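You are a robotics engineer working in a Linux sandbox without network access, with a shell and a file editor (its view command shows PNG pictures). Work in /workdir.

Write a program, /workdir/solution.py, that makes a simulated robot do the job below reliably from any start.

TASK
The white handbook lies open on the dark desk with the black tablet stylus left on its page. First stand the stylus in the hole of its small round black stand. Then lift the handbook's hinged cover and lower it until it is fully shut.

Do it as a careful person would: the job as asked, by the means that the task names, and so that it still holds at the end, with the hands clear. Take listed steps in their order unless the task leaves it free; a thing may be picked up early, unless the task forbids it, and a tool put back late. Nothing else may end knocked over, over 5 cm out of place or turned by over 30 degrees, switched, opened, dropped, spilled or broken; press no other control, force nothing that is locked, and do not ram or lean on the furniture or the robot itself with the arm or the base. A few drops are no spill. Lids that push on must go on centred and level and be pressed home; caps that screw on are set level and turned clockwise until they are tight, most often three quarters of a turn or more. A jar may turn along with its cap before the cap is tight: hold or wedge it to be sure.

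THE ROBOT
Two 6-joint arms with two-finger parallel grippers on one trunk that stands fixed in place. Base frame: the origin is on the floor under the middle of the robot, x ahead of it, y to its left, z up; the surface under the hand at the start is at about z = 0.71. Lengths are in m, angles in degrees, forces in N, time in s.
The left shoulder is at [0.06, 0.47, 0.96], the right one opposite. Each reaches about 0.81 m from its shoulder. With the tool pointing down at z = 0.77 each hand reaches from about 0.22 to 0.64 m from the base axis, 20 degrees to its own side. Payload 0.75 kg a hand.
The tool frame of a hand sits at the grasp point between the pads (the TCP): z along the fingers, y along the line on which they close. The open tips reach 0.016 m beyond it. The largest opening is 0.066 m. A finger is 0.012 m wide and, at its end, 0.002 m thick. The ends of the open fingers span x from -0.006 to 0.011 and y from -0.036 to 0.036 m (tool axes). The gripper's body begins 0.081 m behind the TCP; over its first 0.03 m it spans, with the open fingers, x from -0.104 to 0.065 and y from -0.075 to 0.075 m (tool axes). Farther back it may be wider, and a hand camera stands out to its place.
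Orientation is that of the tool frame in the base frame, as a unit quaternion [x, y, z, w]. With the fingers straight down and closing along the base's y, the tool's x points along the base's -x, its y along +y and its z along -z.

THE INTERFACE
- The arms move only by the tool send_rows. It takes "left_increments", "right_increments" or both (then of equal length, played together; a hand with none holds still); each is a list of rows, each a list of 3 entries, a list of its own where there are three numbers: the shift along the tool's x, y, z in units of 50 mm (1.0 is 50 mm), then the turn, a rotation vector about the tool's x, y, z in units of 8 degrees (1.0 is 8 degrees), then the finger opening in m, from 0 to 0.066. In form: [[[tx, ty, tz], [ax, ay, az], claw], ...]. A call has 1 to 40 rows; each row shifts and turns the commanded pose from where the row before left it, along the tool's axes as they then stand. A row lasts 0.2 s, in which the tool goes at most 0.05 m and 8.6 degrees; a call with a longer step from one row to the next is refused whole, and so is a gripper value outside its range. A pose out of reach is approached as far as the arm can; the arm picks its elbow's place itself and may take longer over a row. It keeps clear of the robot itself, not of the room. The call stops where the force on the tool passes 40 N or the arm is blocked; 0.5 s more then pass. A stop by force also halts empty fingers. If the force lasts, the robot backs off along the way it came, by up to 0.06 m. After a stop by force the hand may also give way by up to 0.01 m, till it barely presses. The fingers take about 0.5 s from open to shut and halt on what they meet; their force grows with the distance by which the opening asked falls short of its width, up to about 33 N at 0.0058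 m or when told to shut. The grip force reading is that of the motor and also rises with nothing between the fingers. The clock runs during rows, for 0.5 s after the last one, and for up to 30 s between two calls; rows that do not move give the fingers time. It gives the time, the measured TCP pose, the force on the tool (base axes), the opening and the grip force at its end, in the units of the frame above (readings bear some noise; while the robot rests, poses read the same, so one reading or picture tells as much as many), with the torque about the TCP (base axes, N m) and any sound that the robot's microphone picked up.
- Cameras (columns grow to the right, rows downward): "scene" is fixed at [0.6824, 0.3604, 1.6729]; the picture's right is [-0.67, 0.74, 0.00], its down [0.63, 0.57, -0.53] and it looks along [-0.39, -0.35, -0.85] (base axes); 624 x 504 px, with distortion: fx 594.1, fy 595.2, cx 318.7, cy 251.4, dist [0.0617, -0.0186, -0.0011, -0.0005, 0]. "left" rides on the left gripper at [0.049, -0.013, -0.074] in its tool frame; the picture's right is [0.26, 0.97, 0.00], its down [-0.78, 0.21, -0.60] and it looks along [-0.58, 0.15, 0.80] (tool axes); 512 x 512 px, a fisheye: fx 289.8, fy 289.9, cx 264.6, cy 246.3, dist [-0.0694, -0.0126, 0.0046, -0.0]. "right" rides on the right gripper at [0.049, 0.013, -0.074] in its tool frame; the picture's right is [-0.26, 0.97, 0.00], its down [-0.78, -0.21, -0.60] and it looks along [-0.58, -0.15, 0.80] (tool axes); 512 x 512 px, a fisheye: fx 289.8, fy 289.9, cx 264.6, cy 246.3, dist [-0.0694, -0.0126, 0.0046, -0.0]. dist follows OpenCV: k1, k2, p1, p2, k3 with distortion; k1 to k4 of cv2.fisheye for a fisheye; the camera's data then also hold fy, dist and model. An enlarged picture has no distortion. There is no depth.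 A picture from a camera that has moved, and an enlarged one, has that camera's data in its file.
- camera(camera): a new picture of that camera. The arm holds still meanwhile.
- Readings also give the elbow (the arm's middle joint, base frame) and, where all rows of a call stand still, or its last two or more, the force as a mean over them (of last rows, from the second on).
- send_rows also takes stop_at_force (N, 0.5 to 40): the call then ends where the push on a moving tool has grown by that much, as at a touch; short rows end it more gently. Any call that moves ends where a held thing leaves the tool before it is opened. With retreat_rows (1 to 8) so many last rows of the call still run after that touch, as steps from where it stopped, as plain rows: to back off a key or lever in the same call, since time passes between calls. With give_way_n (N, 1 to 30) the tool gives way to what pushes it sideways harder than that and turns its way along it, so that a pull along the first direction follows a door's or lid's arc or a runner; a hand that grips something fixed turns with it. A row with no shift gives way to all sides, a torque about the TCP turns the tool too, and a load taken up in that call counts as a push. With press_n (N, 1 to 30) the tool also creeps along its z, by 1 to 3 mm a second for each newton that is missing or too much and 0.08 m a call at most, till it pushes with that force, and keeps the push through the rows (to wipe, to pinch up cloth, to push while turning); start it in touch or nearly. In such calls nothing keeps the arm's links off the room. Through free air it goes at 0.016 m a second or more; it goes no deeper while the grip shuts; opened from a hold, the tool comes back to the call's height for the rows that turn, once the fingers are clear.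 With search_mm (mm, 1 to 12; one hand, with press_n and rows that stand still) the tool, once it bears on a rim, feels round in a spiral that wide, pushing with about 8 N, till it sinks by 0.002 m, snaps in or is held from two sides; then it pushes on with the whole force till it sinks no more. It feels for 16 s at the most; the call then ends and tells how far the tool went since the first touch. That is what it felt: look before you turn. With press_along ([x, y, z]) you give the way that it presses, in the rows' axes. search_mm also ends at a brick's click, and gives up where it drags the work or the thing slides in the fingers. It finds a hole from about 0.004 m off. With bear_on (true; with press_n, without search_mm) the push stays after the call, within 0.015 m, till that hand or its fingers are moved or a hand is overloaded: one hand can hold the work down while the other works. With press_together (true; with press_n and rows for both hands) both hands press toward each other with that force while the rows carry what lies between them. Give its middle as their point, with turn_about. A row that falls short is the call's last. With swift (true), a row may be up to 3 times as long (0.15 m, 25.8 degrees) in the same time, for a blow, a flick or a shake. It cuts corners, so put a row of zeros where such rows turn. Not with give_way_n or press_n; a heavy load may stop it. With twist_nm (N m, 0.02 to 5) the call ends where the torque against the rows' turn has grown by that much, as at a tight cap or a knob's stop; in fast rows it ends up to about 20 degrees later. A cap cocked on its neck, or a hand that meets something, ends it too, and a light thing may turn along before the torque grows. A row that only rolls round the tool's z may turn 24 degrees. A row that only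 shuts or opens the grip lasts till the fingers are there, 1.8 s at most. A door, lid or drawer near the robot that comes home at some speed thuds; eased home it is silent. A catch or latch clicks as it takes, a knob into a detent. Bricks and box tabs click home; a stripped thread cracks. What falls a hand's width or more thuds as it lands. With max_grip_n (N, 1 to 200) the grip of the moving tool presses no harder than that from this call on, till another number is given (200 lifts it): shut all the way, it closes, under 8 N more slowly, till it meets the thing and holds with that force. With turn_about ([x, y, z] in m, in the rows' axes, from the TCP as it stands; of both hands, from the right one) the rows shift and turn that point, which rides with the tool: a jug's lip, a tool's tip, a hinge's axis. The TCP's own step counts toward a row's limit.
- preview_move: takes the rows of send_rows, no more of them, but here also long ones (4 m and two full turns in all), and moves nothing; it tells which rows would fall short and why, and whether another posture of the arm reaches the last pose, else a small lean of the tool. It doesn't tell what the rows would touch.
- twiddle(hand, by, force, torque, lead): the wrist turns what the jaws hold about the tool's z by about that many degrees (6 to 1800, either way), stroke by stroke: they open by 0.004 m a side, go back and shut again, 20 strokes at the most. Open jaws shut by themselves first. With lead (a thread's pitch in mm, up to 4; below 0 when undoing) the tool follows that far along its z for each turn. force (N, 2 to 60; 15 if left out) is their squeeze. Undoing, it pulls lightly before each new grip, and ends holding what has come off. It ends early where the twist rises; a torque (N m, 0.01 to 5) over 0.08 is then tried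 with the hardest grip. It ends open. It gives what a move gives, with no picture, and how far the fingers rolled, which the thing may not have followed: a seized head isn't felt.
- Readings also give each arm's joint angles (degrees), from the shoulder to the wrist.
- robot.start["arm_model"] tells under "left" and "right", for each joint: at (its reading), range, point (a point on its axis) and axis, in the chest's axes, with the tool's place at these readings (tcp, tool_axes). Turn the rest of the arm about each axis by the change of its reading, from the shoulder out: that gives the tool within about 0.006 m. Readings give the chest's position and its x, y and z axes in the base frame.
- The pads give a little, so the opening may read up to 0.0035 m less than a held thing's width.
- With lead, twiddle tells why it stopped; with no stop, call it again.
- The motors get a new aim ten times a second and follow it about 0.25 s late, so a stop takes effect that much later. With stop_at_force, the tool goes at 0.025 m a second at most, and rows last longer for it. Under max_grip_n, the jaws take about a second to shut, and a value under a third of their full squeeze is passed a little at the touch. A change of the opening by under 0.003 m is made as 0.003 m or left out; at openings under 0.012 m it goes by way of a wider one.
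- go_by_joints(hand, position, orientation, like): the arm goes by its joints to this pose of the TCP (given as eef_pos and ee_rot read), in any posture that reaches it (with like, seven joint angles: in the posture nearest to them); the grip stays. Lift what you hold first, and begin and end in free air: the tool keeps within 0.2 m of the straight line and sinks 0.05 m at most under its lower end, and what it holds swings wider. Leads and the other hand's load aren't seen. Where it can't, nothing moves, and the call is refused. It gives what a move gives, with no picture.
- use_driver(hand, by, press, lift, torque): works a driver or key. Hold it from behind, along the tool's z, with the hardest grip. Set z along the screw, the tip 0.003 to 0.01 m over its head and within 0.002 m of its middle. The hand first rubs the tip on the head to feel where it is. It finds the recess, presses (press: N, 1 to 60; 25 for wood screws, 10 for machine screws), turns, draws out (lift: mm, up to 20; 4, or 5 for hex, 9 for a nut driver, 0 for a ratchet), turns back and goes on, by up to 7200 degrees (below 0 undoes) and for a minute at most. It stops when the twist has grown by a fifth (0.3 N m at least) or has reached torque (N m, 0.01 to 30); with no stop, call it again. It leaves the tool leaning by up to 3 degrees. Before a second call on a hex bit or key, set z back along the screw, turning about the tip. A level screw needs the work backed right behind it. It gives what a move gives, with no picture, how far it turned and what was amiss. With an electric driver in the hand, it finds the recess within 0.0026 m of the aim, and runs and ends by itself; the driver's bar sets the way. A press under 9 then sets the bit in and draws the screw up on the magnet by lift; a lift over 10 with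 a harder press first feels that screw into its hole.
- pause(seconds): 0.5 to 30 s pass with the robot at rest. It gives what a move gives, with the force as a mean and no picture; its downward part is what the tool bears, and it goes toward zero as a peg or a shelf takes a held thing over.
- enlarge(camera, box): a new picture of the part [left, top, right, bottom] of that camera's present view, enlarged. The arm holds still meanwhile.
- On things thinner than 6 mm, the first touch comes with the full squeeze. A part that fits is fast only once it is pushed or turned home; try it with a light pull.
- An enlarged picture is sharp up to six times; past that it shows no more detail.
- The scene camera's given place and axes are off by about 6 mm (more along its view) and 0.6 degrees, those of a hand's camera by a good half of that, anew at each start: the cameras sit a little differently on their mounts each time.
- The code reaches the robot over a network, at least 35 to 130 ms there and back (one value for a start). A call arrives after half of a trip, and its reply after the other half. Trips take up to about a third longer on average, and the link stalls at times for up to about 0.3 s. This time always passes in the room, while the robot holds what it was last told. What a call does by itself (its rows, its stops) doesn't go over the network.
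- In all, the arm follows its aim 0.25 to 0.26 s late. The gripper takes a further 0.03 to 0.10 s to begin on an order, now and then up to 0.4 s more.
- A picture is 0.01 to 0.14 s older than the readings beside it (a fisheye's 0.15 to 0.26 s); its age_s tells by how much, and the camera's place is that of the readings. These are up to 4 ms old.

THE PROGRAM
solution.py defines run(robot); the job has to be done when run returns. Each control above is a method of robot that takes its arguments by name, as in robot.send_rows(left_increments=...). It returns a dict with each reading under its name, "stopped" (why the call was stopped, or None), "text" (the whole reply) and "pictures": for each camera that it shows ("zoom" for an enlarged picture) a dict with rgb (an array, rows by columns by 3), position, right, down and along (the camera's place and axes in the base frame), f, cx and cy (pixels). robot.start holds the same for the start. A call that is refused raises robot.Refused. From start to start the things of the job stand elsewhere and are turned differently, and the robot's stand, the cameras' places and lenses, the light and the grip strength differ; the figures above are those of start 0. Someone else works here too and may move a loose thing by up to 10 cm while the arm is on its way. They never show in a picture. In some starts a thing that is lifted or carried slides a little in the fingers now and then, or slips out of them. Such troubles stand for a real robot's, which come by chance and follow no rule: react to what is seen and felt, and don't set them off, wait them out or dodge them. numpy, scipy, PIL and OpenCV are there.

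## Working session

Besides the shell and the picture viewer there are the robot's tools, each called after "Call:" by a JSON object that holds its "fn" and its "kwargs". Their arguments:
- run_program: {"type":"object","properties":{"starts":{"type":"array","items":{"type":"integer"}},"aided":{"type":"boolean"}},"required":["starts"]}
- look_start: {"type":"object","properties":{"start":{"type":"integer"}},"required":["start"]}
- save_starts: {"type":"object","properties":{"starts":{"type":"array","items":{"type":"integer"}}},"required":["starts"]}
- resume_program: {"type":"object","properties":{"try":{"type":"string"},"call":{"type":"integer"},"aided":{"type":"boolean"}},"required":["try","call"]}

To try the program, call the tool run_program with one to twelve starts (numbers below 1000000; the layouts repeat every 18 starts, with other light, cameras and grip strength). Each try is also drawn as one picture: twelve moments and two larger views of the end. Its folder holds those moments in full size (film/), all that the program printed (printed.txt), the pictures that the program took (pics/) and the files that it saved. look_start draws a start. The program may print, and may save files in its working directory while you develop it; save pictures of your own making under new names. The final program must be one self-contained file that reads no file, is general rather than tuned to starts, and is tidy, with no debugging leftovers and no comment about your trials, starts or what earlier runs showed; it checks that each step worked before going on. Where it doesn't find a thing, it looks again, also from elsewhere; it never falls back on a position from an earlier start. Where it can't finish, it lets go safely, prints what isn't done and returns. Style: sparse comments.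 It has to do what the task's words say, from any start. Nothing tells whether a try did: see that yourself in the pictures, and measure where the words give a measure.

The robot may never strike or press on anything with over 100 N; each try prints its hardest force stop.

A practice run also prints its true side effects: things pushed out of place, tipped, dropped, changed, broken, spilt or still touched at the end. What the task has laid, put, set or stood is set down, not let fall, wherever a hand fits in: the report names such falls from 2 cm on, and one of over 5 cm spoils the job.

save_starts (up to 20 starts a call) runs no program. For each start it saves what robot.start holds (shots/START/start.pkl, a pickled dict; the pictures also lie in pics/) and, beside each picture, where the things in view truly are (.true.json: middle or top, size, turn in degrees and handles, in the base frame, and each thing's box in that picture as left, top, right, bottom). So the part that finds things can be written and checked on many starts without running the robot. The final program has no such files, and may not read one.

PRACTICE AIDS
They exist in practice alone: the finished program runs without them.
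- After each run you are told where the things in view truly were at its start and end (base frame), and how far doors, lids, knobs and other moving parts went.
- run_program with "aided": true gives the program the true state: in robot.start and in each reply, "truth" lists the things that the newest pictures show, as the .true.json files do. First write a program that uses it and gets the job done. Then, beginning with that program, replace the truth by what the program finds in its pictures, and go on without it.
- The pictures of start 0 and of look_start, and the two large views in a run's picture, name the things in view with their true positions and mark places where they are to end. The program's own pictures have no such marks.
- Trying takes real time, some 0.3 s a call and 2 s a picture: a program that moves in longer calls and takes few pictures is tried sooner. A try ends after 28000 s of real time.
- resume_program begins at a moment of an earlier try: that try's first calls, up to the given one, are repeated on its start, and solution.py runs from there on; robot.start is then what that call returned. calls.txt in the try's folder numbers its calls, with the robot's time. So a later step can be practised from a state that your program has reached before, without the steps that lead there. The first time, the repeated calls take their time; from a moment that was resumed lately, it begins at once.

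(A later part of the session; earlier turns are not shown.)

View /workdir/dev/m_scene_0.png

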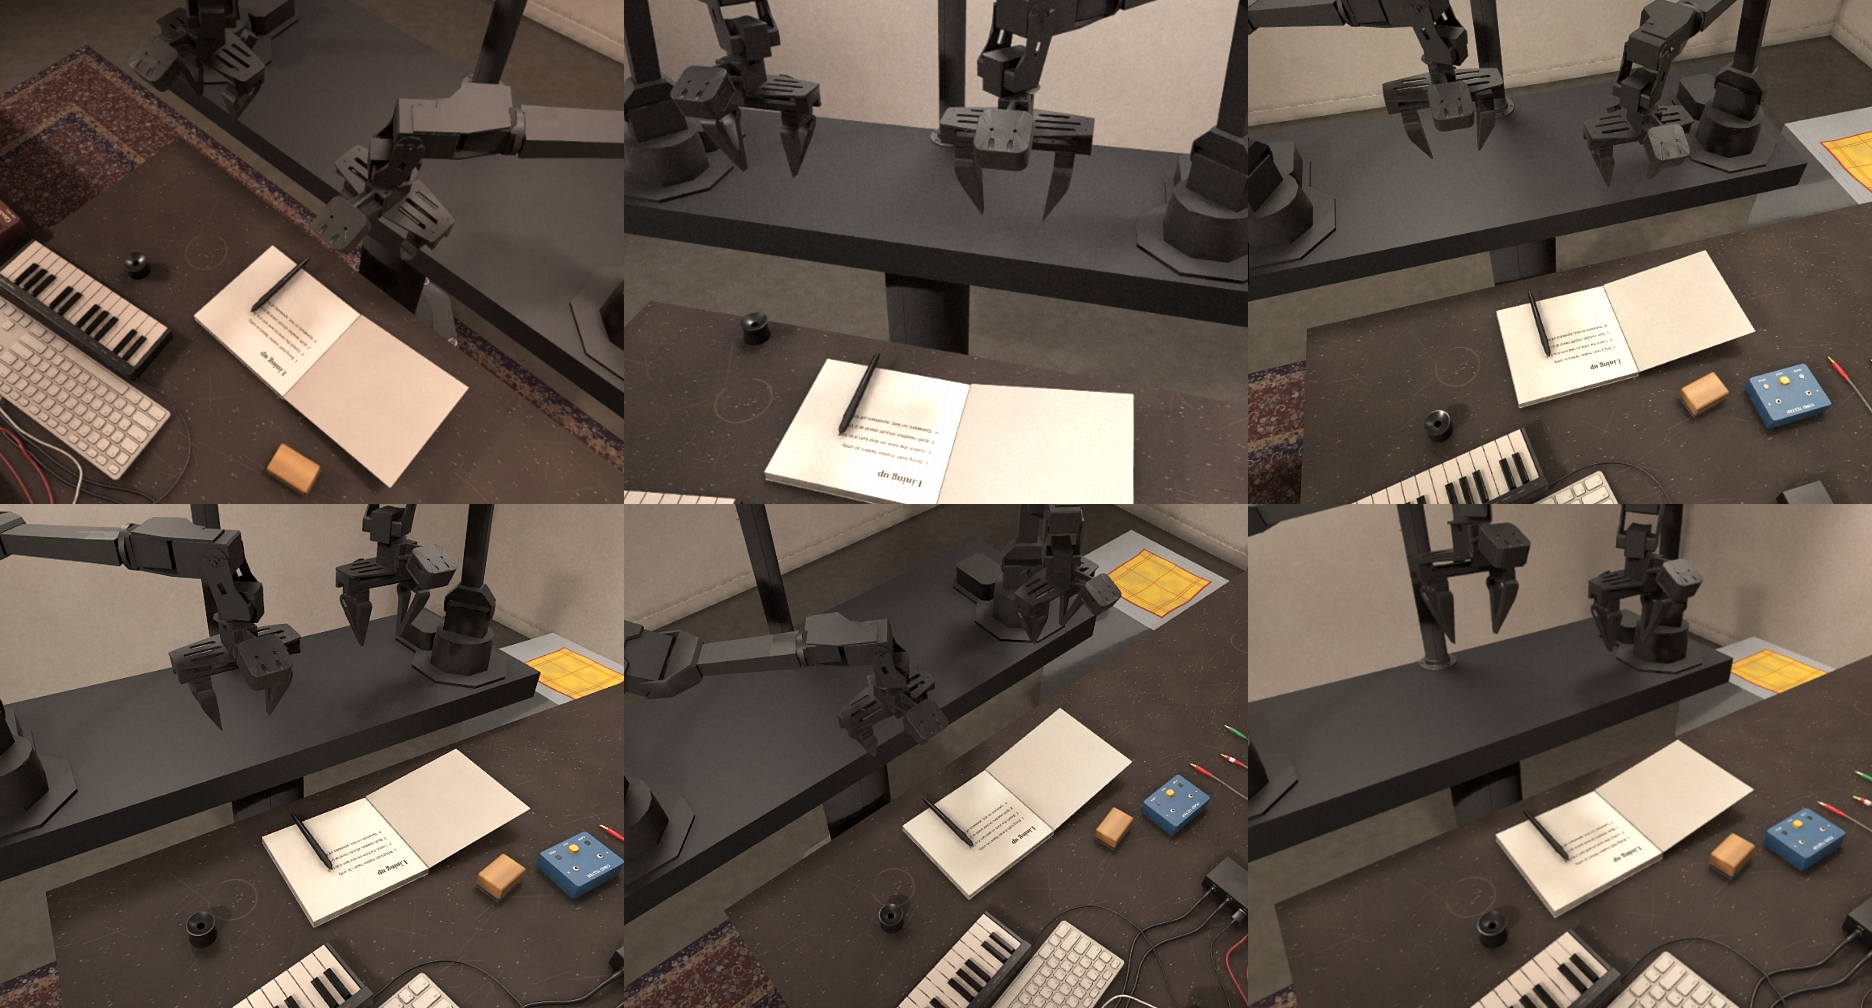

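View /workdir/dev/m_scene_1.png

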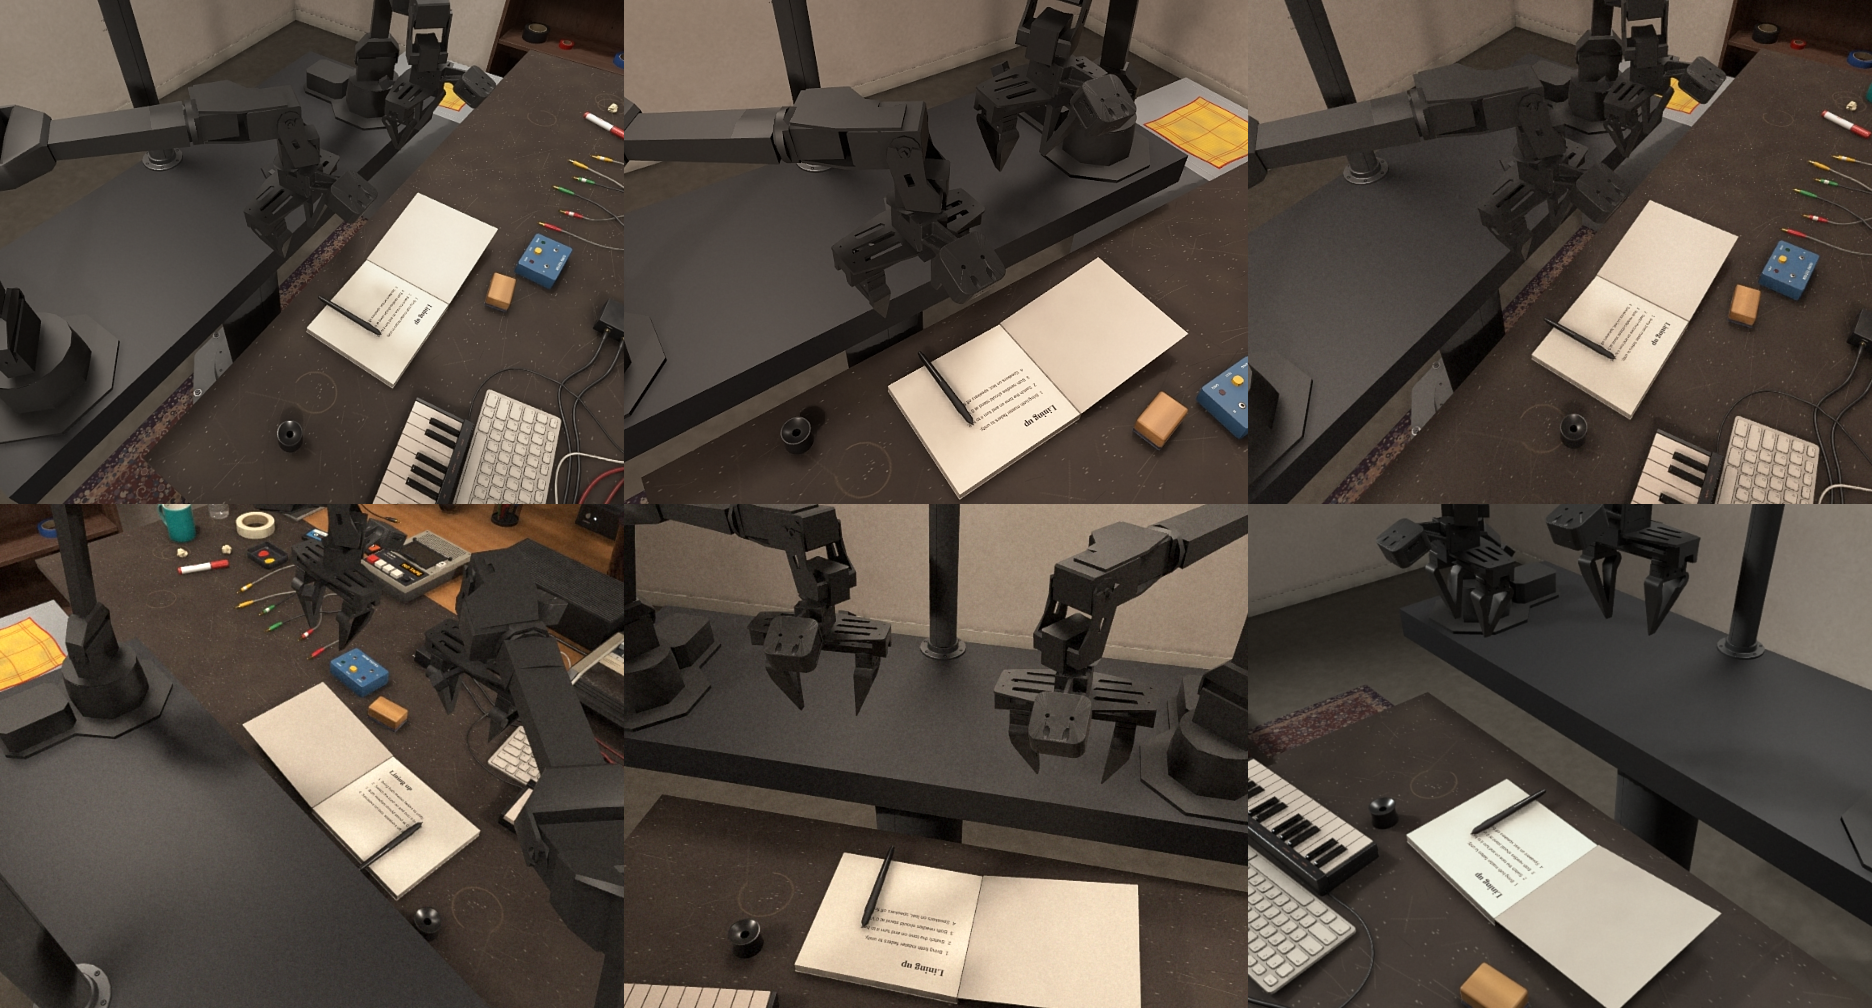

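View /workdir/dev/m_scene_2.png

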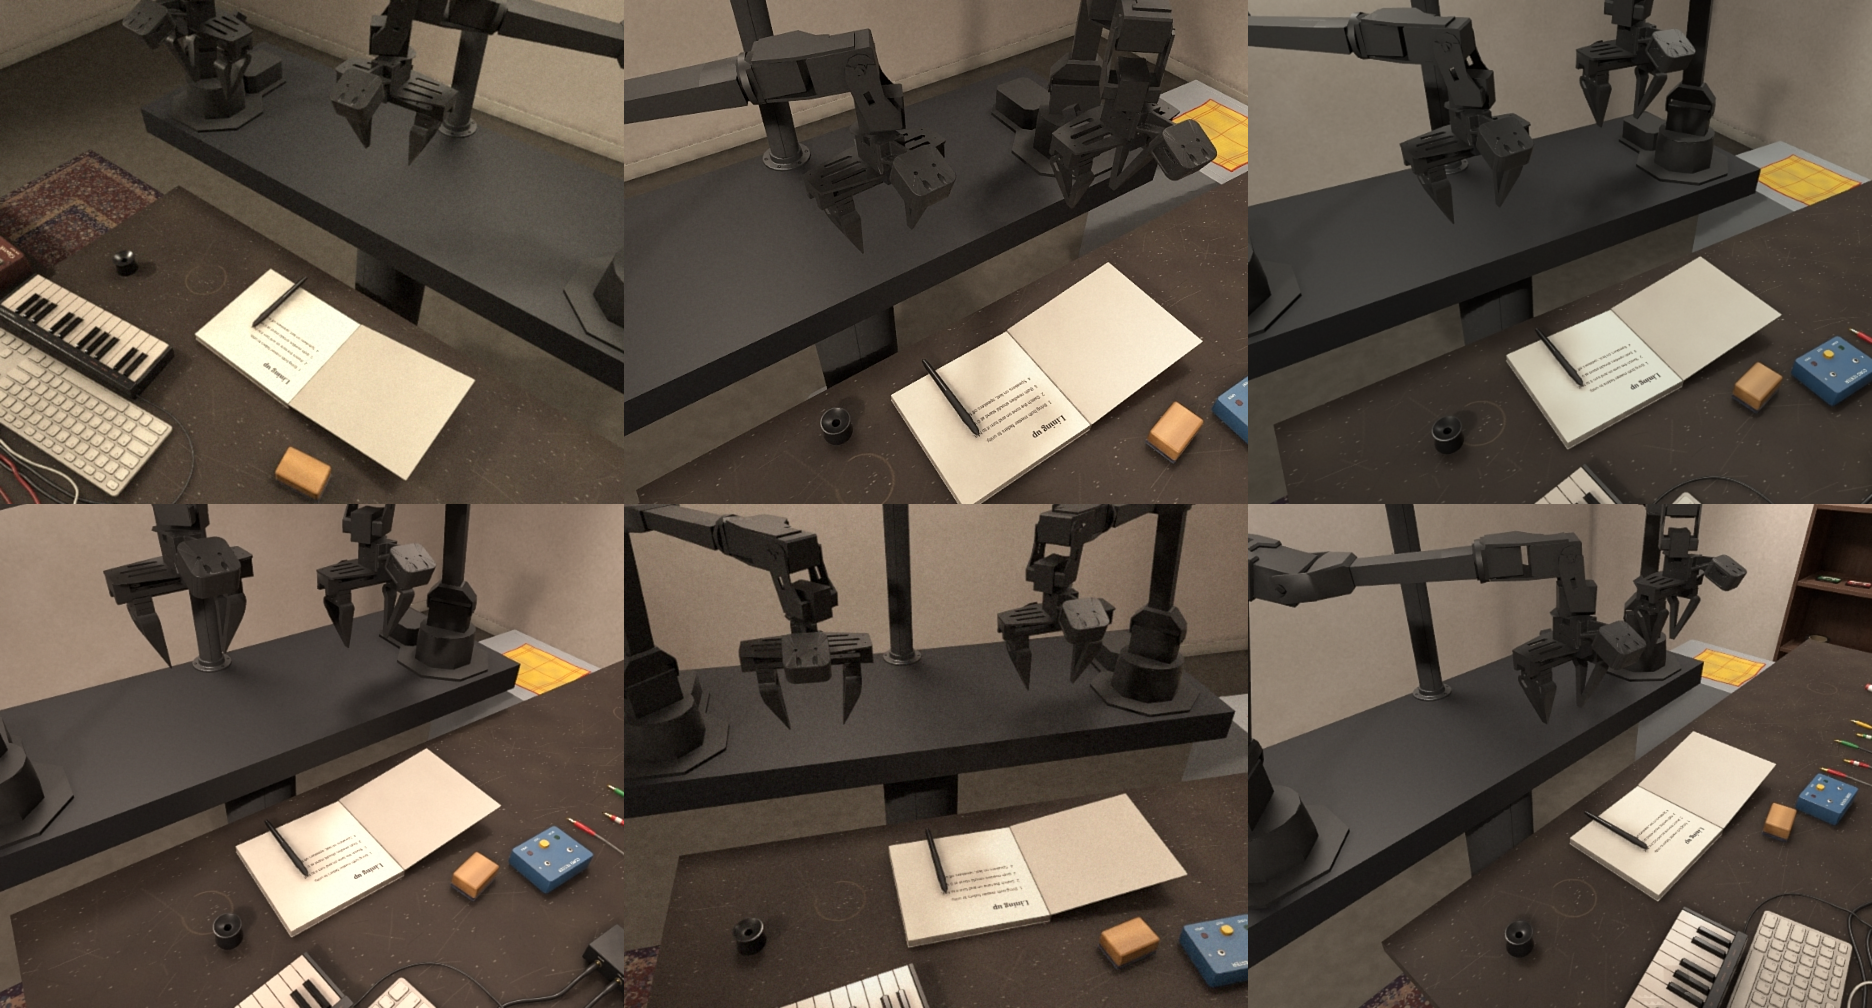

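View /workdir/dev/m_right_0.png

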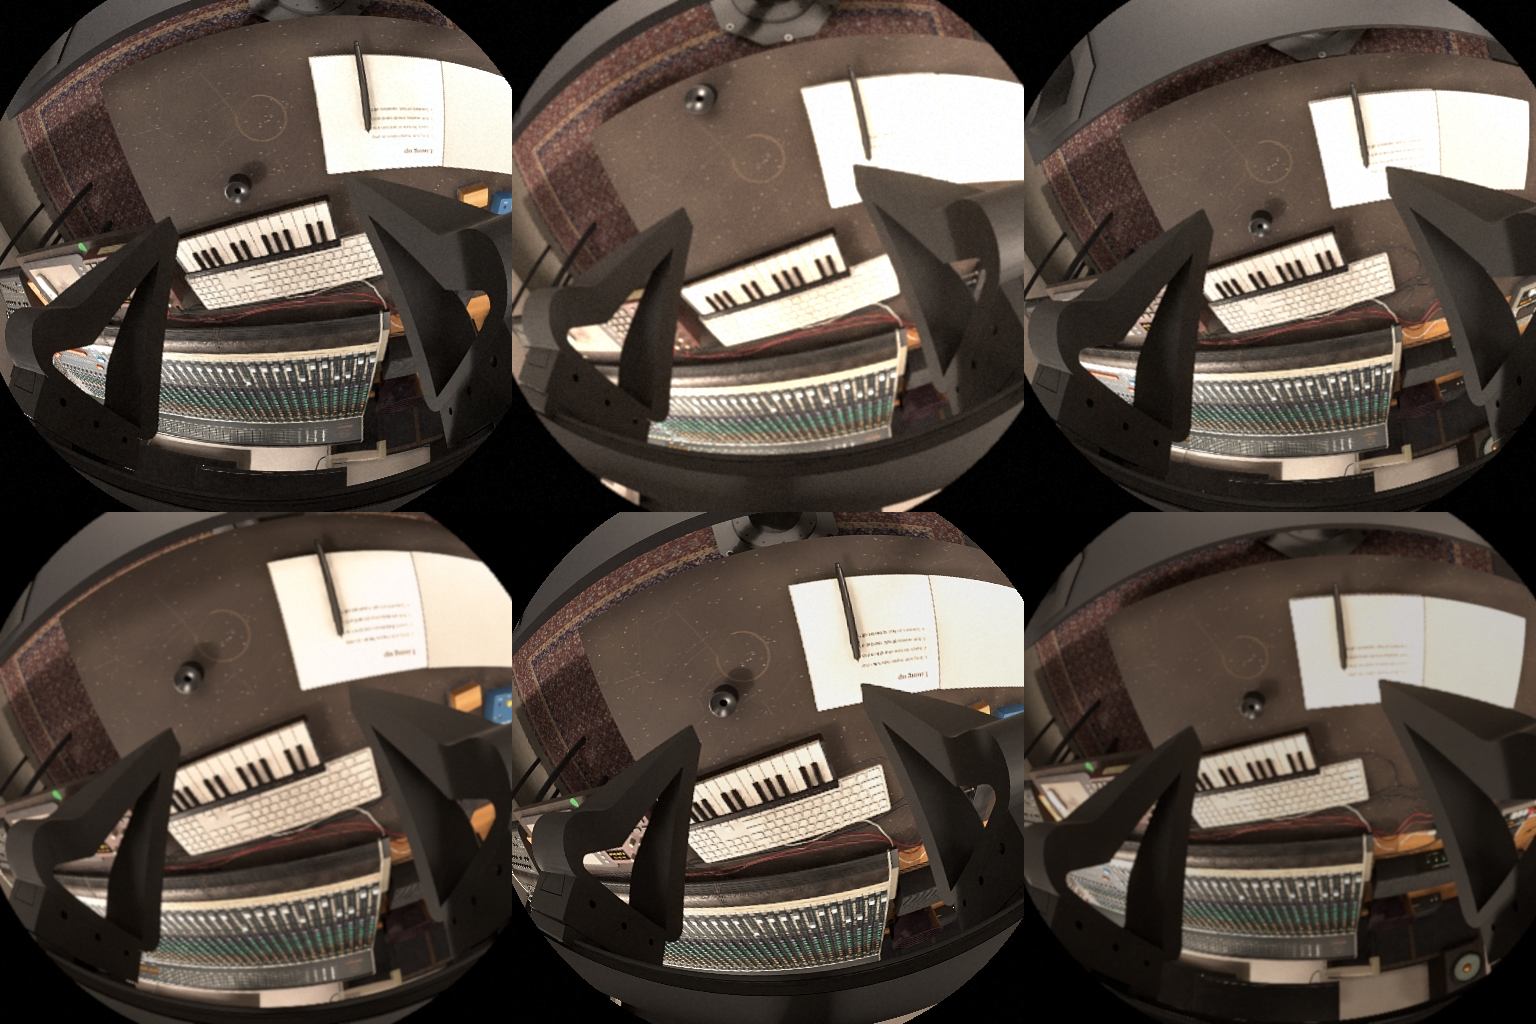

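```bash
cd /workdir; cat > dev/lib0.py <<'E'
import numpy as np, cv2, pickle
from scipy.spatial.transform import Rotation as Rot

DOWN = np.array([[-1.,0,0],[0,1,0],[0,0,-1]])
def rot(axis, deg):
    a = np.asarray(axis, float)
    return Rot.from_rotvec(a/np.linalg.norm(a)*np.radians(deg)).as_matrix()
X,Y,Z = np.eye(3)
def ang(Ra,Rb): return np.degrees(Rot.from_matrix(Ra.T@Rb).magnitude())

class Hand:
    def __init__(s, robot, side):
        s.robot, s.side = robot, side
        s.read(robot.start)
        s.cp, s.cR = s.p.copy(), s.R.copy()
        s.grip = 0.066
    def read(s, r):
        s.r = r
        s.p = np.array(r[s.side+'_eef_pos'], float)
        s.R = Rot.from_quat(r[s.side+'_ee_rot']).as_matrix()
        s.w = r[s.side+'_grip_width']; s.F = np.array(r[s.side+'_wrist_force'])
    def rows(s, path, step=0.03, turn=6., grip=None):
        rows=[]; p,R=s.cp,s.cR
        g = s.grip if grip is None else grip
        for q,Q in path:
            rv = Rot.from_matrix(R.T@Q).as_rotvec()
            n = max(1,int(np.ceil(max(np.linalg.norm(q-p)/step, np.degrees(np.linalg.norm(rv))/turn))))
            d = (q-p)/n; dR = Rot.from_rotvec(rv/n).as_matrix()
            for i in range(n):
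                rows.append([(R.T@d/0.05).tolist(), (np.degrees(rv/n)/8).tolist(), g]); R=R@dR
            p,R=q,Q
        return rows
    def go(s, p, R=None, grip=None, step=0.03, turn=6., rest=1, **kw):
        return s.path([(np.asarray(p,float), s.cR if R is None else R)], grip, step, turn, rest, **kw)
    def path(s, path, grip=None, step=0.03, turn=6., rest=1, **kw):
        if grip is not None: s.grip=grip
        rows = s.rows(path, step, turn)+[[[0,0,0],[0,0,0],s.grip]]*rest
        for i in range(0,len(rows),40):
            r = s.robot.send_rows(**{s.side+'_increments': rows[i:i+40]}, **kw)
            s.read(r)
            if r['stopped']: print('STOP', r['stopped']); break
        s.cp,s.cR = path[-1]
        return r
    def say(s, tag=''):
        print(tag, s.side, 't',s.r['time'],'cmd',s.cp.round(4),'err mm',((s.p-s.cp)*1e3).round(1),'rot',np.degrees(Rot.from_matrix(s.R@s.cR.T).as_rotvec()).round(1),'F',s.F,'w',s.w, 'q',s.r[s.side+'_joint angles'])
def truth(r):
    return {t['name']:t for t in r.get('truth',[])}
E
cat > dev/e1.py <<'E'
def run(robot):
    st=robot.start
    print(type(st.get('truth')), str(st.get('truth'))[:300])
    h=Hand(robot,'right')
    r=h.go(h.cp); h.say('zero'); print(r['text']); print(r.keys(), r['pictures'].keys())
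    r=h.go(h.cp); h.say('zero')
    r=h.go(h.cp); h.say('zero')
    r=h.go([0.38,-0.25,0.80],DOWN); h.say('a')
    r=h.go(h.cp); h.say('zero')
    r=h.go(h.cp); h.say('zero')
    r=robot.camera(camera='right'); print(r['text'][:600])
    r=robot.enlarge(camera='right',box=[180,80,340,240]); print(r['text'][:600], {k:(v if k!='rgb' else v.shape) for k,v in r['pictures']['zoom'].items()})
    r=robot.enlarge(camera='scene',box=[160,385,250,465])
    r=robot.enlarge(camera='scene',box=[260,290,360,380])
    r=h.go([0.28,-0.04,0.83],DOWN); h.say('b')
    r=robot.camera(camera='right')
    r=h.go([0.28,-0.04,0.78],rot(Y,-30)@DOWN); h.say('c')
    r=robot.camera(camera='right')
    r=robot.enlarge(camera='right',box=[130,50,390,310])
    for a in (30,35,40,45):
      for x in (0.28,0.26):
        r=robot.preview_move(right_increments=h.rows([(np.array([x,-0.04,0.735]),rot(Y,-a)@DOWN)])); print(a,x,r['text'][:500])
    r=h.go([0.3,-0.15,0.95],DOWN); h.say('d')
E
cat dev/lib0.py dev/e1.py > solution.py
```

```text
(no output)
```

Call:
{"fn": "run_program", "kwargs": {"starts": [3], "aided": true}}

```text
start 3: the program ran to its end; ended at 16 s after 24 calls; force stops 0; side effects: none; picture: runs/002_start3/film.png
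truly, at the start (base frame, m): stylus middle [0.294, -0.038, 0.73], turned -90.0 degrees; pen stand middle [0.371, -0.263, 0.723], turned -116.0 degrees; handbook cover middle [0.34, 0.219, 0.744], turned to 170.0 degrees (shut 0.0, open 170.0); handbook middle [0.34, 0.0, 0.717], turned -90.0 degrees; low d piano key middle [0.525, -0.145, 0.734], turned to -0.0 degrees (shut 0.0, open 4.0); low c piano key middle [0.526, -0.122, 0.734], turned to -0.0 degrees (shut 0.0, open 4.0); low e piano key middle [0.533, -0.167, 0.734], turned to -0.0 degrees (shut 0.0, open 4.0); low f piano key middle [0.535, -0.185, 0.734], turned to -0.0 degrees (shut 0.0, open 4.0); low c sharp piano key middle [0.548, -0.131, 0.739], turned to -0.0 degrees (shut 0.0, open 4.0); low g piano key middle [0.534, -0.208, 0.734], turned to -0.0 degrees (shut 0.0, open 4.0); low d sharp piano key middle [0.551, -0.152, 0.739], turned to -0.0 degrees (shut 0.0, open 4.0); low a piano key middle [0.537, -0.23, 0.734], turned to -0.0 degrees (shut 0.0, open 4.0); low f sharp piano key middle [0.557, -0.194, 0.739], turned to -0.0 degrees (shut 0.0, open 4.0); low g sharp piano key middle [0.56, -0.215, 0.739], turned to -0.0 degrees (shut 0.0, open 4.0); low b piano key middle [0.545, -0.252, 0.734], turned to -0.0 degrees (shut 0.0, open 4.0); low a sharp piano key middle [0.563, -0.237, 0.739], turned to -0.0 degrees (shut 0.0, open 4.0)
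truly, at the end (base frame, m): stylus middle [0.357, 0.005, 0.73], turned -83.0 degrees; pen stand middle [0.371, -0.263, 0.723], turned -116.0 degrees; handbook cover middle [0.34, 0.219, 0.744], turned to 170.0 degrees (shut 0.0, open 170.0); handbook middle [0.34, 0.0, 0.717], turned -90.0 degrees; low d piano key middle [0.525, -0.145, 0.734], turned to -0.0 degrees (shut 0.0, open 4.0); low c piano key middle [0.526, -0.122, 0.734], turned to -0.0 degrees (shut 0.0, open 4.0); low e piano key middle [0.533, -0.167, 0.734], turned to -0.0 degrees (shut 0.0, open 4.0); low f piano key middle [0.535, -0.185, 0.734], turned to -0.0 degrees (shut 0.0, open 4.0); low g piano key middle [0.534, -0.208, 0.734], turned to -0.0 degrees (shut 0.0, open 4.0); low c sharp piano key middle [0.548, -0.131, 0.739], turned to -0.0 degrees (shut 0.0, open 4.0); low d sharp piano key middle [0.551, -0.152, 0.739], turned to -0.0 degrees (shut 0.0, open 4.0); low a piano key middle [0.537, -0.23, 0.734], turned to -0.0 degrees (shut 0.0, open 4.0); low f sharp piano key middle [0.557, -0.194, 0.739], turned to -0.0 degrees (shut 0.0, open 4.0); low b piano key middle [0.545, -0.252, 0.734], turned to -0.0 degrees (shut 0.0, open 4.0); low g sharp piano key middle [0.56, -0.215, 0.739], turned to -0.0 degrees (shut 0.0, open 4.0); low a sharp piano key middle [0.563, -0.237, 0.739], turned to -0.0 degrees (shut 0.0, open 4.0)
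truly, parts that move: handbook cover turns from 0 (shut) to 170 (open) degrees: 170 at the start, 170 to 170 on the way, 170 at the end; low d piano key turns from 0 (shut) to 4 (open) degrees: -0 at the start, -0 to -0 on the way, -0 at the end; low c piano key turns from 0 (shut) to 4 (open) degrees: -0 at the start, -0 to -0 on the way, -0 at the end; low e piano key turns from 0 (shut) to 4 (open) degrees: -0 at the start, -0 to -0 on the way, -0 at the end; low f piano key turns from 0 (shut) to 4 (open) degrees: -0 at the start, -0 to -0 on the way, -0 at the end; low c sharp piano key turns from 0 (shut) to 4 (open) degrees: -0 at the start, -0 to -0 on the way, -0 at the end; low g piano key turns from 0 (shut) to 4 (open) degrees: -0 at the start, -0 to -0 on the way, -0 at the end; low d sharp piano key turns from 0 (shut) to 4 (open) degrees: -0 at the start, -0 to -0 on the way, -0 at the end
cmd [ 0.38 -0.25  0.8 ] err mm [3.4 1.9 7.5] rot [ 0.6 -0.5  0. ] F [0.8 1.6 4.8] w 0.0661 q [34.3, 22.9, 0.0, 110.4, 0.3, 46.0, 34.1]
taken
2.61 times; it has an f, cx and cy of its own {'position': array([ 0.3337, -0.2357,  0.8809]), 'right': array([0.256 , 0.9666, 0.0103]), 'down': array([ 0.7712, -0.2107,  0.6007]), 'along': array([ 0.5828, -0.1459, -0.7995]), 'f': 755.5, 'cx': 271.6, 'cy': 528.2, 'age_s': 0.182, 'rgb': (512, 512, 3)}
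b right t 10.6 cmd [ 0.28 -0.04  0.83] err mm [ 2.2 -2.3  2.8] rot [ 0.  -0.2  0. ] F [ -7.9 -17.2   0.4] w 0.0661 q [62.6, 34.2, 0.0, 84.1, -0.1, 61.6, 62.7]
c right t 12.5 cmd [ 0.28 -0.04  0.78] err mm [3.4 3.1 8.4] rot [ 0.7 -0.4 -0.3] F [2.  5.3 4.6] w 0.0661 q [74.2, 36.9, 0.0, 95.8, -42.1, 46.2, 104.2]
30 0.28 every row is in reach
30 0.26 right hand would fall short: row 1, 2 (row 1: the arm would meet the robot's body; short by 0.006 m and 0.0 degrees; no clear posture reaches the last pose from here; it does with the tool turned by [0.0, 15.0, 0.0] degrees about the base axes)
35 0.28 every row is in reach
35 0.26 right hand would fall short: row 1, 2 (row 1: the arm would meet the robot's body; short by 0.009 m and 1.0 degrees; no clear posture reaches the last pose from here; it does with the tool turned by [-17.0, 21.0, -12.0] degrees about the base axes)
40 0.28 right hand would fall short: row 2 (row 2: the arm would meet the robot's body; short by 0.008 m and 2.0 degrees; no clear posture reaches the last pose from here; it does with the tool turned by [-8.0, 11.0, -7.0] degrees about the base axes)
40 0.26 right hand would fall short: row 1, 2 (row 1: the arm would meet the robot's body; short by 0.011 m and 2.0 degrees; no clear posture reaches the last pose from here; it does with the tool turned by [-16.0, 21.0, -14.0] degrees about the base axes)
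45 0.28 right hand would fall short: row 3 (row 3: the arm would meet the robot's body; short by 0.014 m and 4.0 degrees; no clear posture reaches the last pose from here; it does with the tool turned by [-7.0, 11.0, -7.0] degrees about the base axes)
45 0.26 right hand would fall short: row 1, 2, 3 (row 1: the arm would meet the robot's body; short by 0.004 m and 1.0 degrees; no clear posture reaches the last pose from here; it does with the tool turned by [0.0, 30.0, 0.0] degrees about the base axes)
d right t 15.6 cmd [ 0.3  -0.15  0.95] err mm [ -0.4  -1.2 -12.2] rot [-1.3  0.8  0.2] F [-1.9 -1.5 -8.9] w 0.0661 q [53.2, 12.3, 0.0, 97.7, -0.2, 71.5, 52.9]
```

```bash
cd /workdir; cat runs/002_start3/printed.txt | cut -c1-400 | head -40; ls -R runs/002_start3 | head -80; cat runs/002_start3/calls.txt | cut -c1-200 | head
```

```text
<class 'list'> [{'name': 'stylus', 'centre': [0.294, -0.038, 0.73], 'size': [0.012, 0.011, 0.153], 'yaw': -90.0, 'tilt': 91, 'foot_top_z': [0.723, 0.736]}, {'name': 'pen stand', 'centre': [0.371, -0.263, 0.723], 'size': [0.042, 0.042, 0.027], 'yaw': -116.0, 'tilt': 0, 'foot_top_z': [0.71, 0.737]}, {'name': 'handbo
zero right t 1.0 cmd [ 0.3221 -0.147   1.0447] err mm [0.  0.  0.1] rot [0.  0.  0.1] F [-3.8 -4.7 -3.9] w 0.0661 q [51.0, 11.6, 0.0, 77.8, 0.0, 91.4, 50.9]
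time: 1.0
left_eef_pos: [0.2695, 0.1083, 1.0807]
left_ee_rot: [0.0, 1.0, 0.004, -0.003]
left_wrist_force: [-0.3, 1.6, -0.7]
left_mean force: [-0.43, 1.37, -1.18]
left_torque: [-0.13, 0.01, -0.05]
left_grip_width: 0.0661
left_finger_force: 0.0
left_joint angles: [59.9, 12.5, 0.0, 69.8, 0.0, 98.4, 59.9]
left_elbow: [0.1221, 0.364, 1.2401]
right_eef_pos: [0.3221, -0.147, 1.0448]
right_ee_rot: [-0.001, 1.0, -0.005, -0.004]
right_wrist_force: [-3.8, -4.7, -3.9]
right_mean force: [-3.48, -3.9, -3.27]
right_torque: [0.21, -0.31, 0.0]
right_grip_width: 0.0661
right_finger_force: 0.1
right_joint angles: [51.0, 11.6, 0.0, 77.8, 0.0, 91.4, 50.9]
right_elbow: [0.1349, -0.3779, 1.2421]
right joints allow a turn about the tool's z of: [120.0, -220.0]
chest position: [0.0, -0.0001, 0.9599]
chest axes: [[1.0, 0.0, 0.0], [0.0, 1.0, 0.0], [0.0, 0.0, 1.0]]
dict_keys(['stopped', 'text', 'time', 'left_eef_pos', 'left_ee_rot', 'left_wrist_force', 'left_mean force', 'left_torque', 'left_grip_width', 'left_finger_force', 'left_joint angles', 'left_elbow', 'right_eef_pos', 'right_ee_rot', 'right_wrist_force', 'right_mean force', 'right_torque', 'right_grip_width', 'right_finger_force', 'right_joint angles', 'right_elbow', "right joints allow a turn about 
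zero right t 2.0 cmd [ 0.3221 -0.147   1.0447] err mm [0.  0.1 0.2] rot [0. 0. 0.] F [-3.9 -4.7 -3.3] w 0.0661 q [51.0, 11.6, 0.0, 77.8, 0.0, 91.4, 50.9]
zero right t 3.0 cmd [ 0.3221 -0.147   1.0447] err mm [0.  0.1 0.3] rot [0. 0. 0.] F [-3.5 -3.6 -3.2] w 0.0661 q [51.0, 11.6, 0.0, 77.8, 0.0, 91.4, 50.9]
a right t 5.8 cmd [ 0.38 -0.25  0.8 ] err mm [3.8 2.2 8. ] rot [ 0.6 -0.5  0. ] F [2.4 3.  6.4] w 0.0661 q [34.4, 22.9, 0.0, 110.4, 0.3, 46.0, 34.1]
zero right t 6.8 cmd [ 0.38 -0.25  0.8 ] err mm [3.6 2.  7.7] rot [ 0.6 -0.5  0. ] F [2.2 2.  5.6] w 0.0661 q [34.4, 22.9, 0.0, 110.4, 0.3, 46.0, 34.1]
zero right t 7.8 cmd [ 0.38 -0.25  0.8 ] err mm [3.4 1.9 7.5] rot [ 0.6 -0.5  0. ] F [0.8 1.6 4.8] w 0.0661 q [34.3, 22.9, 0.0, 110.4, 0.3, 46.0, 34.1]
taken
2.61 times; it has an f, cx and cy of its own {'position': array([ 0.3337, -0.2357,  0.8809]), 'right': array([0.256 , 0.9666, 0.0103]), 'down': array([ 0.7712, -0.2107,  0.6007]), 'along': array([ 0.5828, -0.1459, -0.7995]), 'f': 755.5, 'cx': 271.6, 'cy': 528.2, 'age_s': 0.182, 'rgb': (512, 512, 3)}
b right t 10.6 cmd [ 0.28 -0.04  0.83] err mm [ 2.2 -2.3  2.8] rot [ 0.  -0.2  0. ] F [ -7.9 -17.2   0.4] w 0.0661 q [62.6, 34.2, 0.0, 84.1, -0.1, 61.6, 62.7]
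c right t 12.5 cmd [ 0.28 -0.04  0.78] err mm [3.4 3.1 8.4] rot [ 0.7 -0.4 -0.3] F [2.  5.3 4.6] w 0.0661 q [74.2, 36.9, 0.0, 95.8, -42.1, 46.2, 104.2]
30 0.28 every row is in reach
30 0.26 right hand would fall short: row 1, 2 (row 1: the arm would meet the robot's body; short by 0.006 m and 0.0 degrees; no clear posture reaches the last pose from here; it does with the tool turned by [0.0, 15.0, 0.0] degrees about the base axes)
35 0.28 every row is in reach
35 0.26 right hand would fall short: row 1, 2 (row 1: the arm would meet the robot's body; short by 0.009 m and 1.0 degrees; no clear posture reaches the last pose from here; it does with the tool turned by [-17.0, 21.0, -12.0] degrees about the base axes)
40 0.28 right hand would fall short: row 2 (row 2: the arm would meet the robot's body; short by 0.008 m and 2.0 degrees; no clear posture reaches the last pose from here; it does with the tool turned by [-8.0, 11.0, -7.0] degrees about the base axes)
40 0.26 right hand would fall short: row 1, 2 (row 1: the arm would meet the robot's body; short by 0.011 m and 2.0 degrees; no clear posture reaches the last pose from here; it does with the tool turned by [-16.0, 21.0, -14.0] degrees about the base axes)
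runs/002_start3:
calls.txt
film
film.png
pics
printed.txt
solution.py

runs/002_start3/film:
00_0s.png
01_0s.png
02_6s.png
03_6s.png
04_6s.png
05_6s.png
06_13s.png
07_13s.png
08_13s.png
09_13s.png
10_16s.png
11_16s.png

runs/002_start3/pics:
000_left.json
000_left.png
000_right.json
000_right.png
000_scene.json
000_scene.png
008_right.json
008_right.png
009_zoom.json
009_zoom.png
010_zoom.json
010_zoom.png
011_zoom.json
011_zoom.png
013_right.json
013_right.png
016_right.json
016_right.png
017_zoom.json
017_zoom.png
1 1.0 s send_rows
2 2.0 s send_rows
3 3.0 s send_rows
4 5.8 s send_rows
5 6.8 s send_rows
6 7.8 s send_rows
7 7.9 s camera
8 8.0 s enlarge
9 8.1 s enlarge
10 8.2 s enlarge
```

View /workdir/runs/002_start3/film.png

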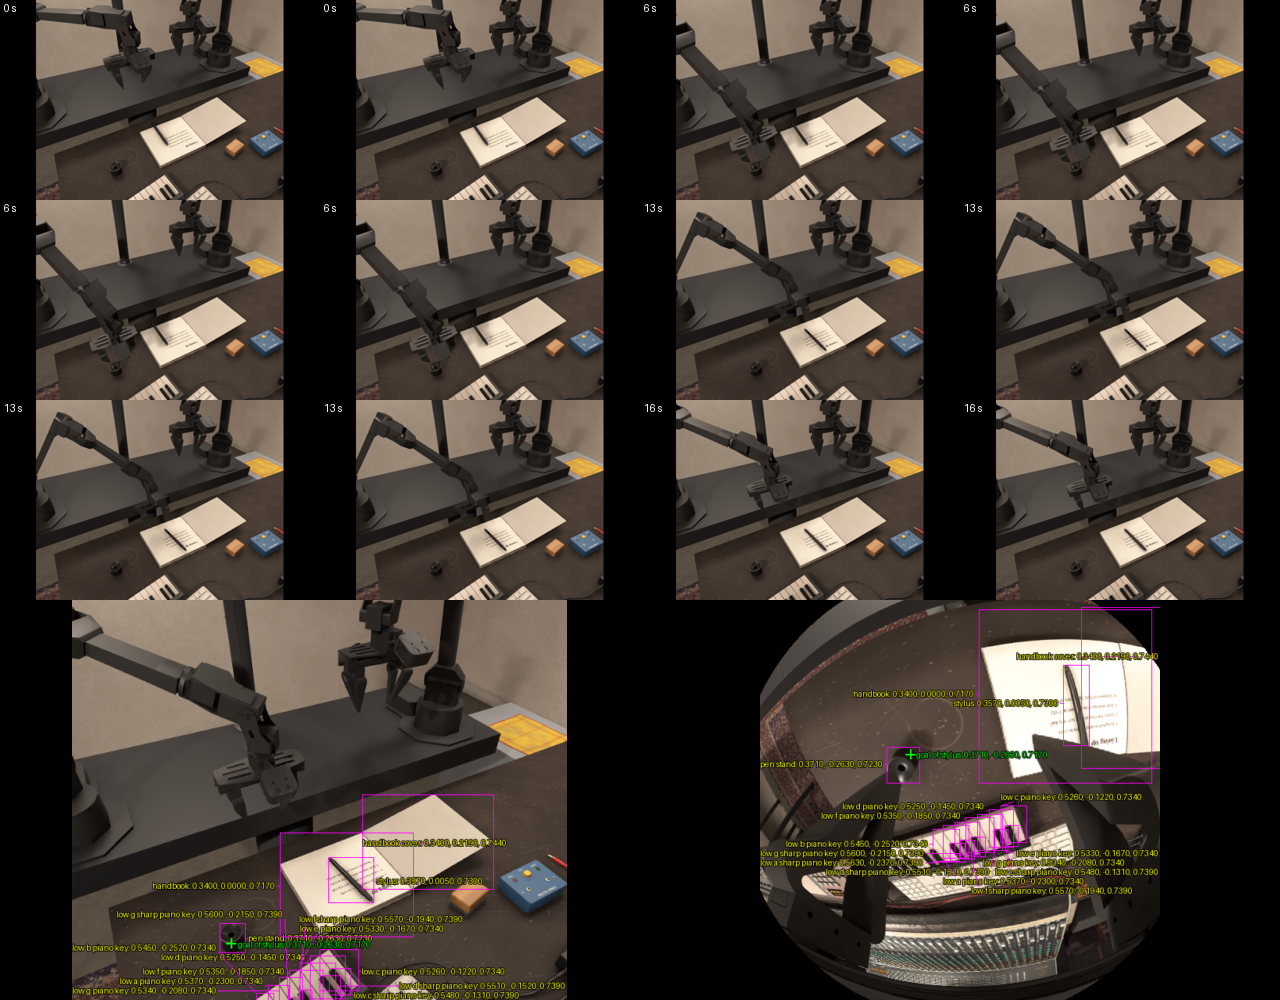

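```bash
cd /workdir; cat > dev/mont.py <<'E'
import sys,cv2,numpy as np,os
out=sys.argv[1]; cols=int(sys.argv[2]); H=int(sys.argv[3]); fs=sys.argv[4:]
ims=[]
for f in fs:
    im=cv2.imread(f); s=H/max(im.shape[:2]); im=cv2.resize(im,None,fx=s,fy=s,interpolation=cv2.INTER_AREA if s<1 else cv2.INTER_CUBIC)
    g=float(os.environ.get('G',1))
    if g!=1: im=(255*(im/255.)**g).astype(np.uint8)
    c=np.zeros((H,H,3),np.uint8); c[:im.shape[0],:im.shape[1]]=im[:H,:H]
    p=f.split('/'); cv2.putText(c,(p[-3] if len(p)>2 else '')+' '+p[-1][:-4],(3,12),0,0.4,(0,255,0),1); ims.append(c)
while len(ims)%cols: ims.append(np.zeros((H,H,3),np.uint8))
cv2.imwrite(out,np.vstack([np.hstack(ims[i:i+cols]) for i in range(0,len(ims),cols)]))
E
P=runs/002_start3/pics; G=0.7 python3 dev/mont.py dev/m.png 4 480 $P/008_right.png $P/009_zoom.png $P/010_zoom.png $P/011_zoom.png $P/013_right.png $P/016_right.png $P/017_zoom.png
```

```text
(no output)
```

View /workdir/dev/m.png

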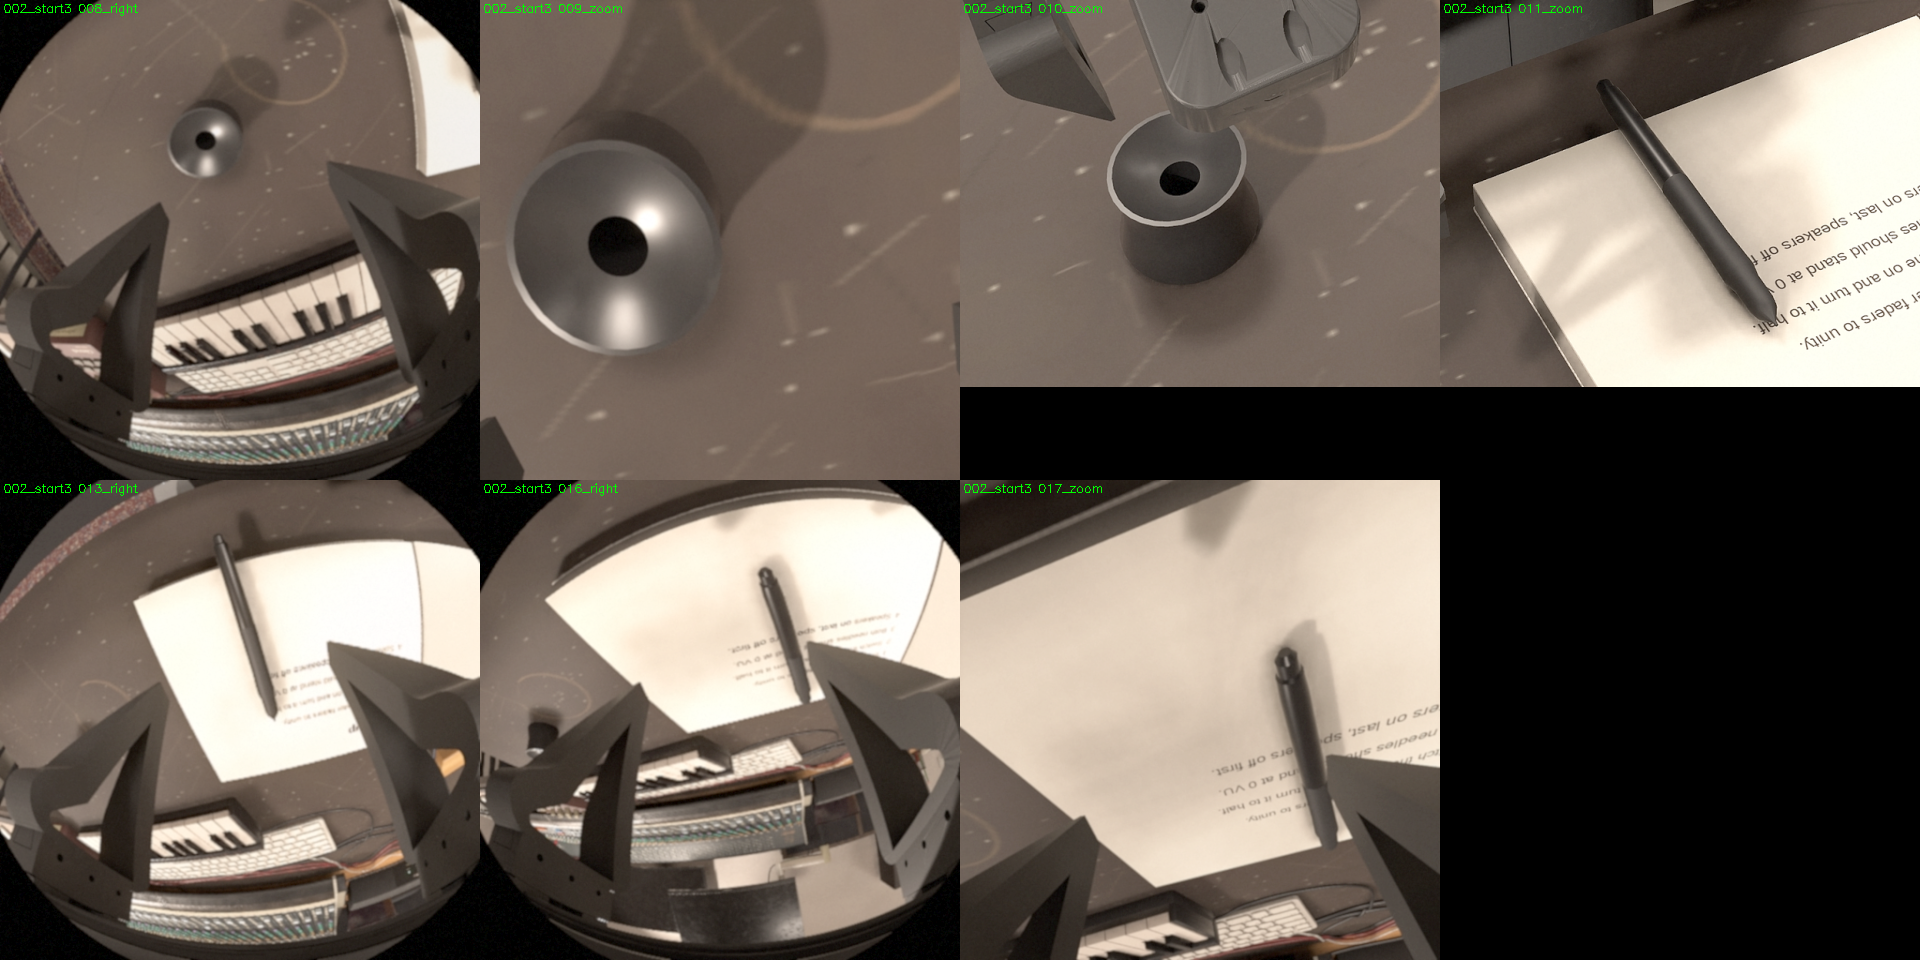

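```bash
cd /workdir; cat > dev/e2.py <<'E'
def run(robot):
    T=truth(robot.start)
    piv=np.array(T['handbook cover']['pivot'])
    L=Hand(robot,'left')
    def pose(phi,r,th,w):
        R=rot(X,th)@DOWN
        tip=piv+r*np.array([0,-np.cos(np.radians(phi)),np.sin(np.radians(phi))])
        return tip-R@np.array([0,w/2,0.016]),R
    def look(tag):
        r=robot.camera(camera='scene'); L.say(tag); print('   cover',truth(r)['handbook cover']['now'])
    p,R=pose(178,0.25,-50,0.04)
    L.go(p+[0,0,0.1],R,grip=0.04); robot.camera(camera='left')
    L.go(p,R); robot.camera(camera='left'); look('pre')
    L.go(*pose(178,0.195,-50,0.04),step=0.01); robot.camera(camera='left'); look('under')
    th=lambda f: np.interp(f,[90,178],[0,-50])
    L.path([pose(f,0.195,th(f),0.04) for f in range(174,134,-4)],step=0.02); look('138')
    L.path([pose(f,0.195,th(f),0.04) for f in range(138,148,4)],step=0.02); look('back146')
    L.path([pose(f,0.195,th(f),0.04) for f in range(146,104,-4)],step=0.02); look('106')
    L.path([pose(f,0.195,th(f),0.04) for f in range(106,116,4)],step=0.02); look('back114')
    for f in (100,92,86,80,74):
        L.go(*pose(f,0.195,th(f),0.04),step=0.01); look(str(f))
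    robot.camera(camera='left')
    L.go(L.cp+[0,0,0.08]); print(L.r['text'][-300:]); look('off')
    robot.pause(seconds=2); look('later')
E
cat dev/lib0.py dev/e2.py > solution.py
```

```text
(no output)
```

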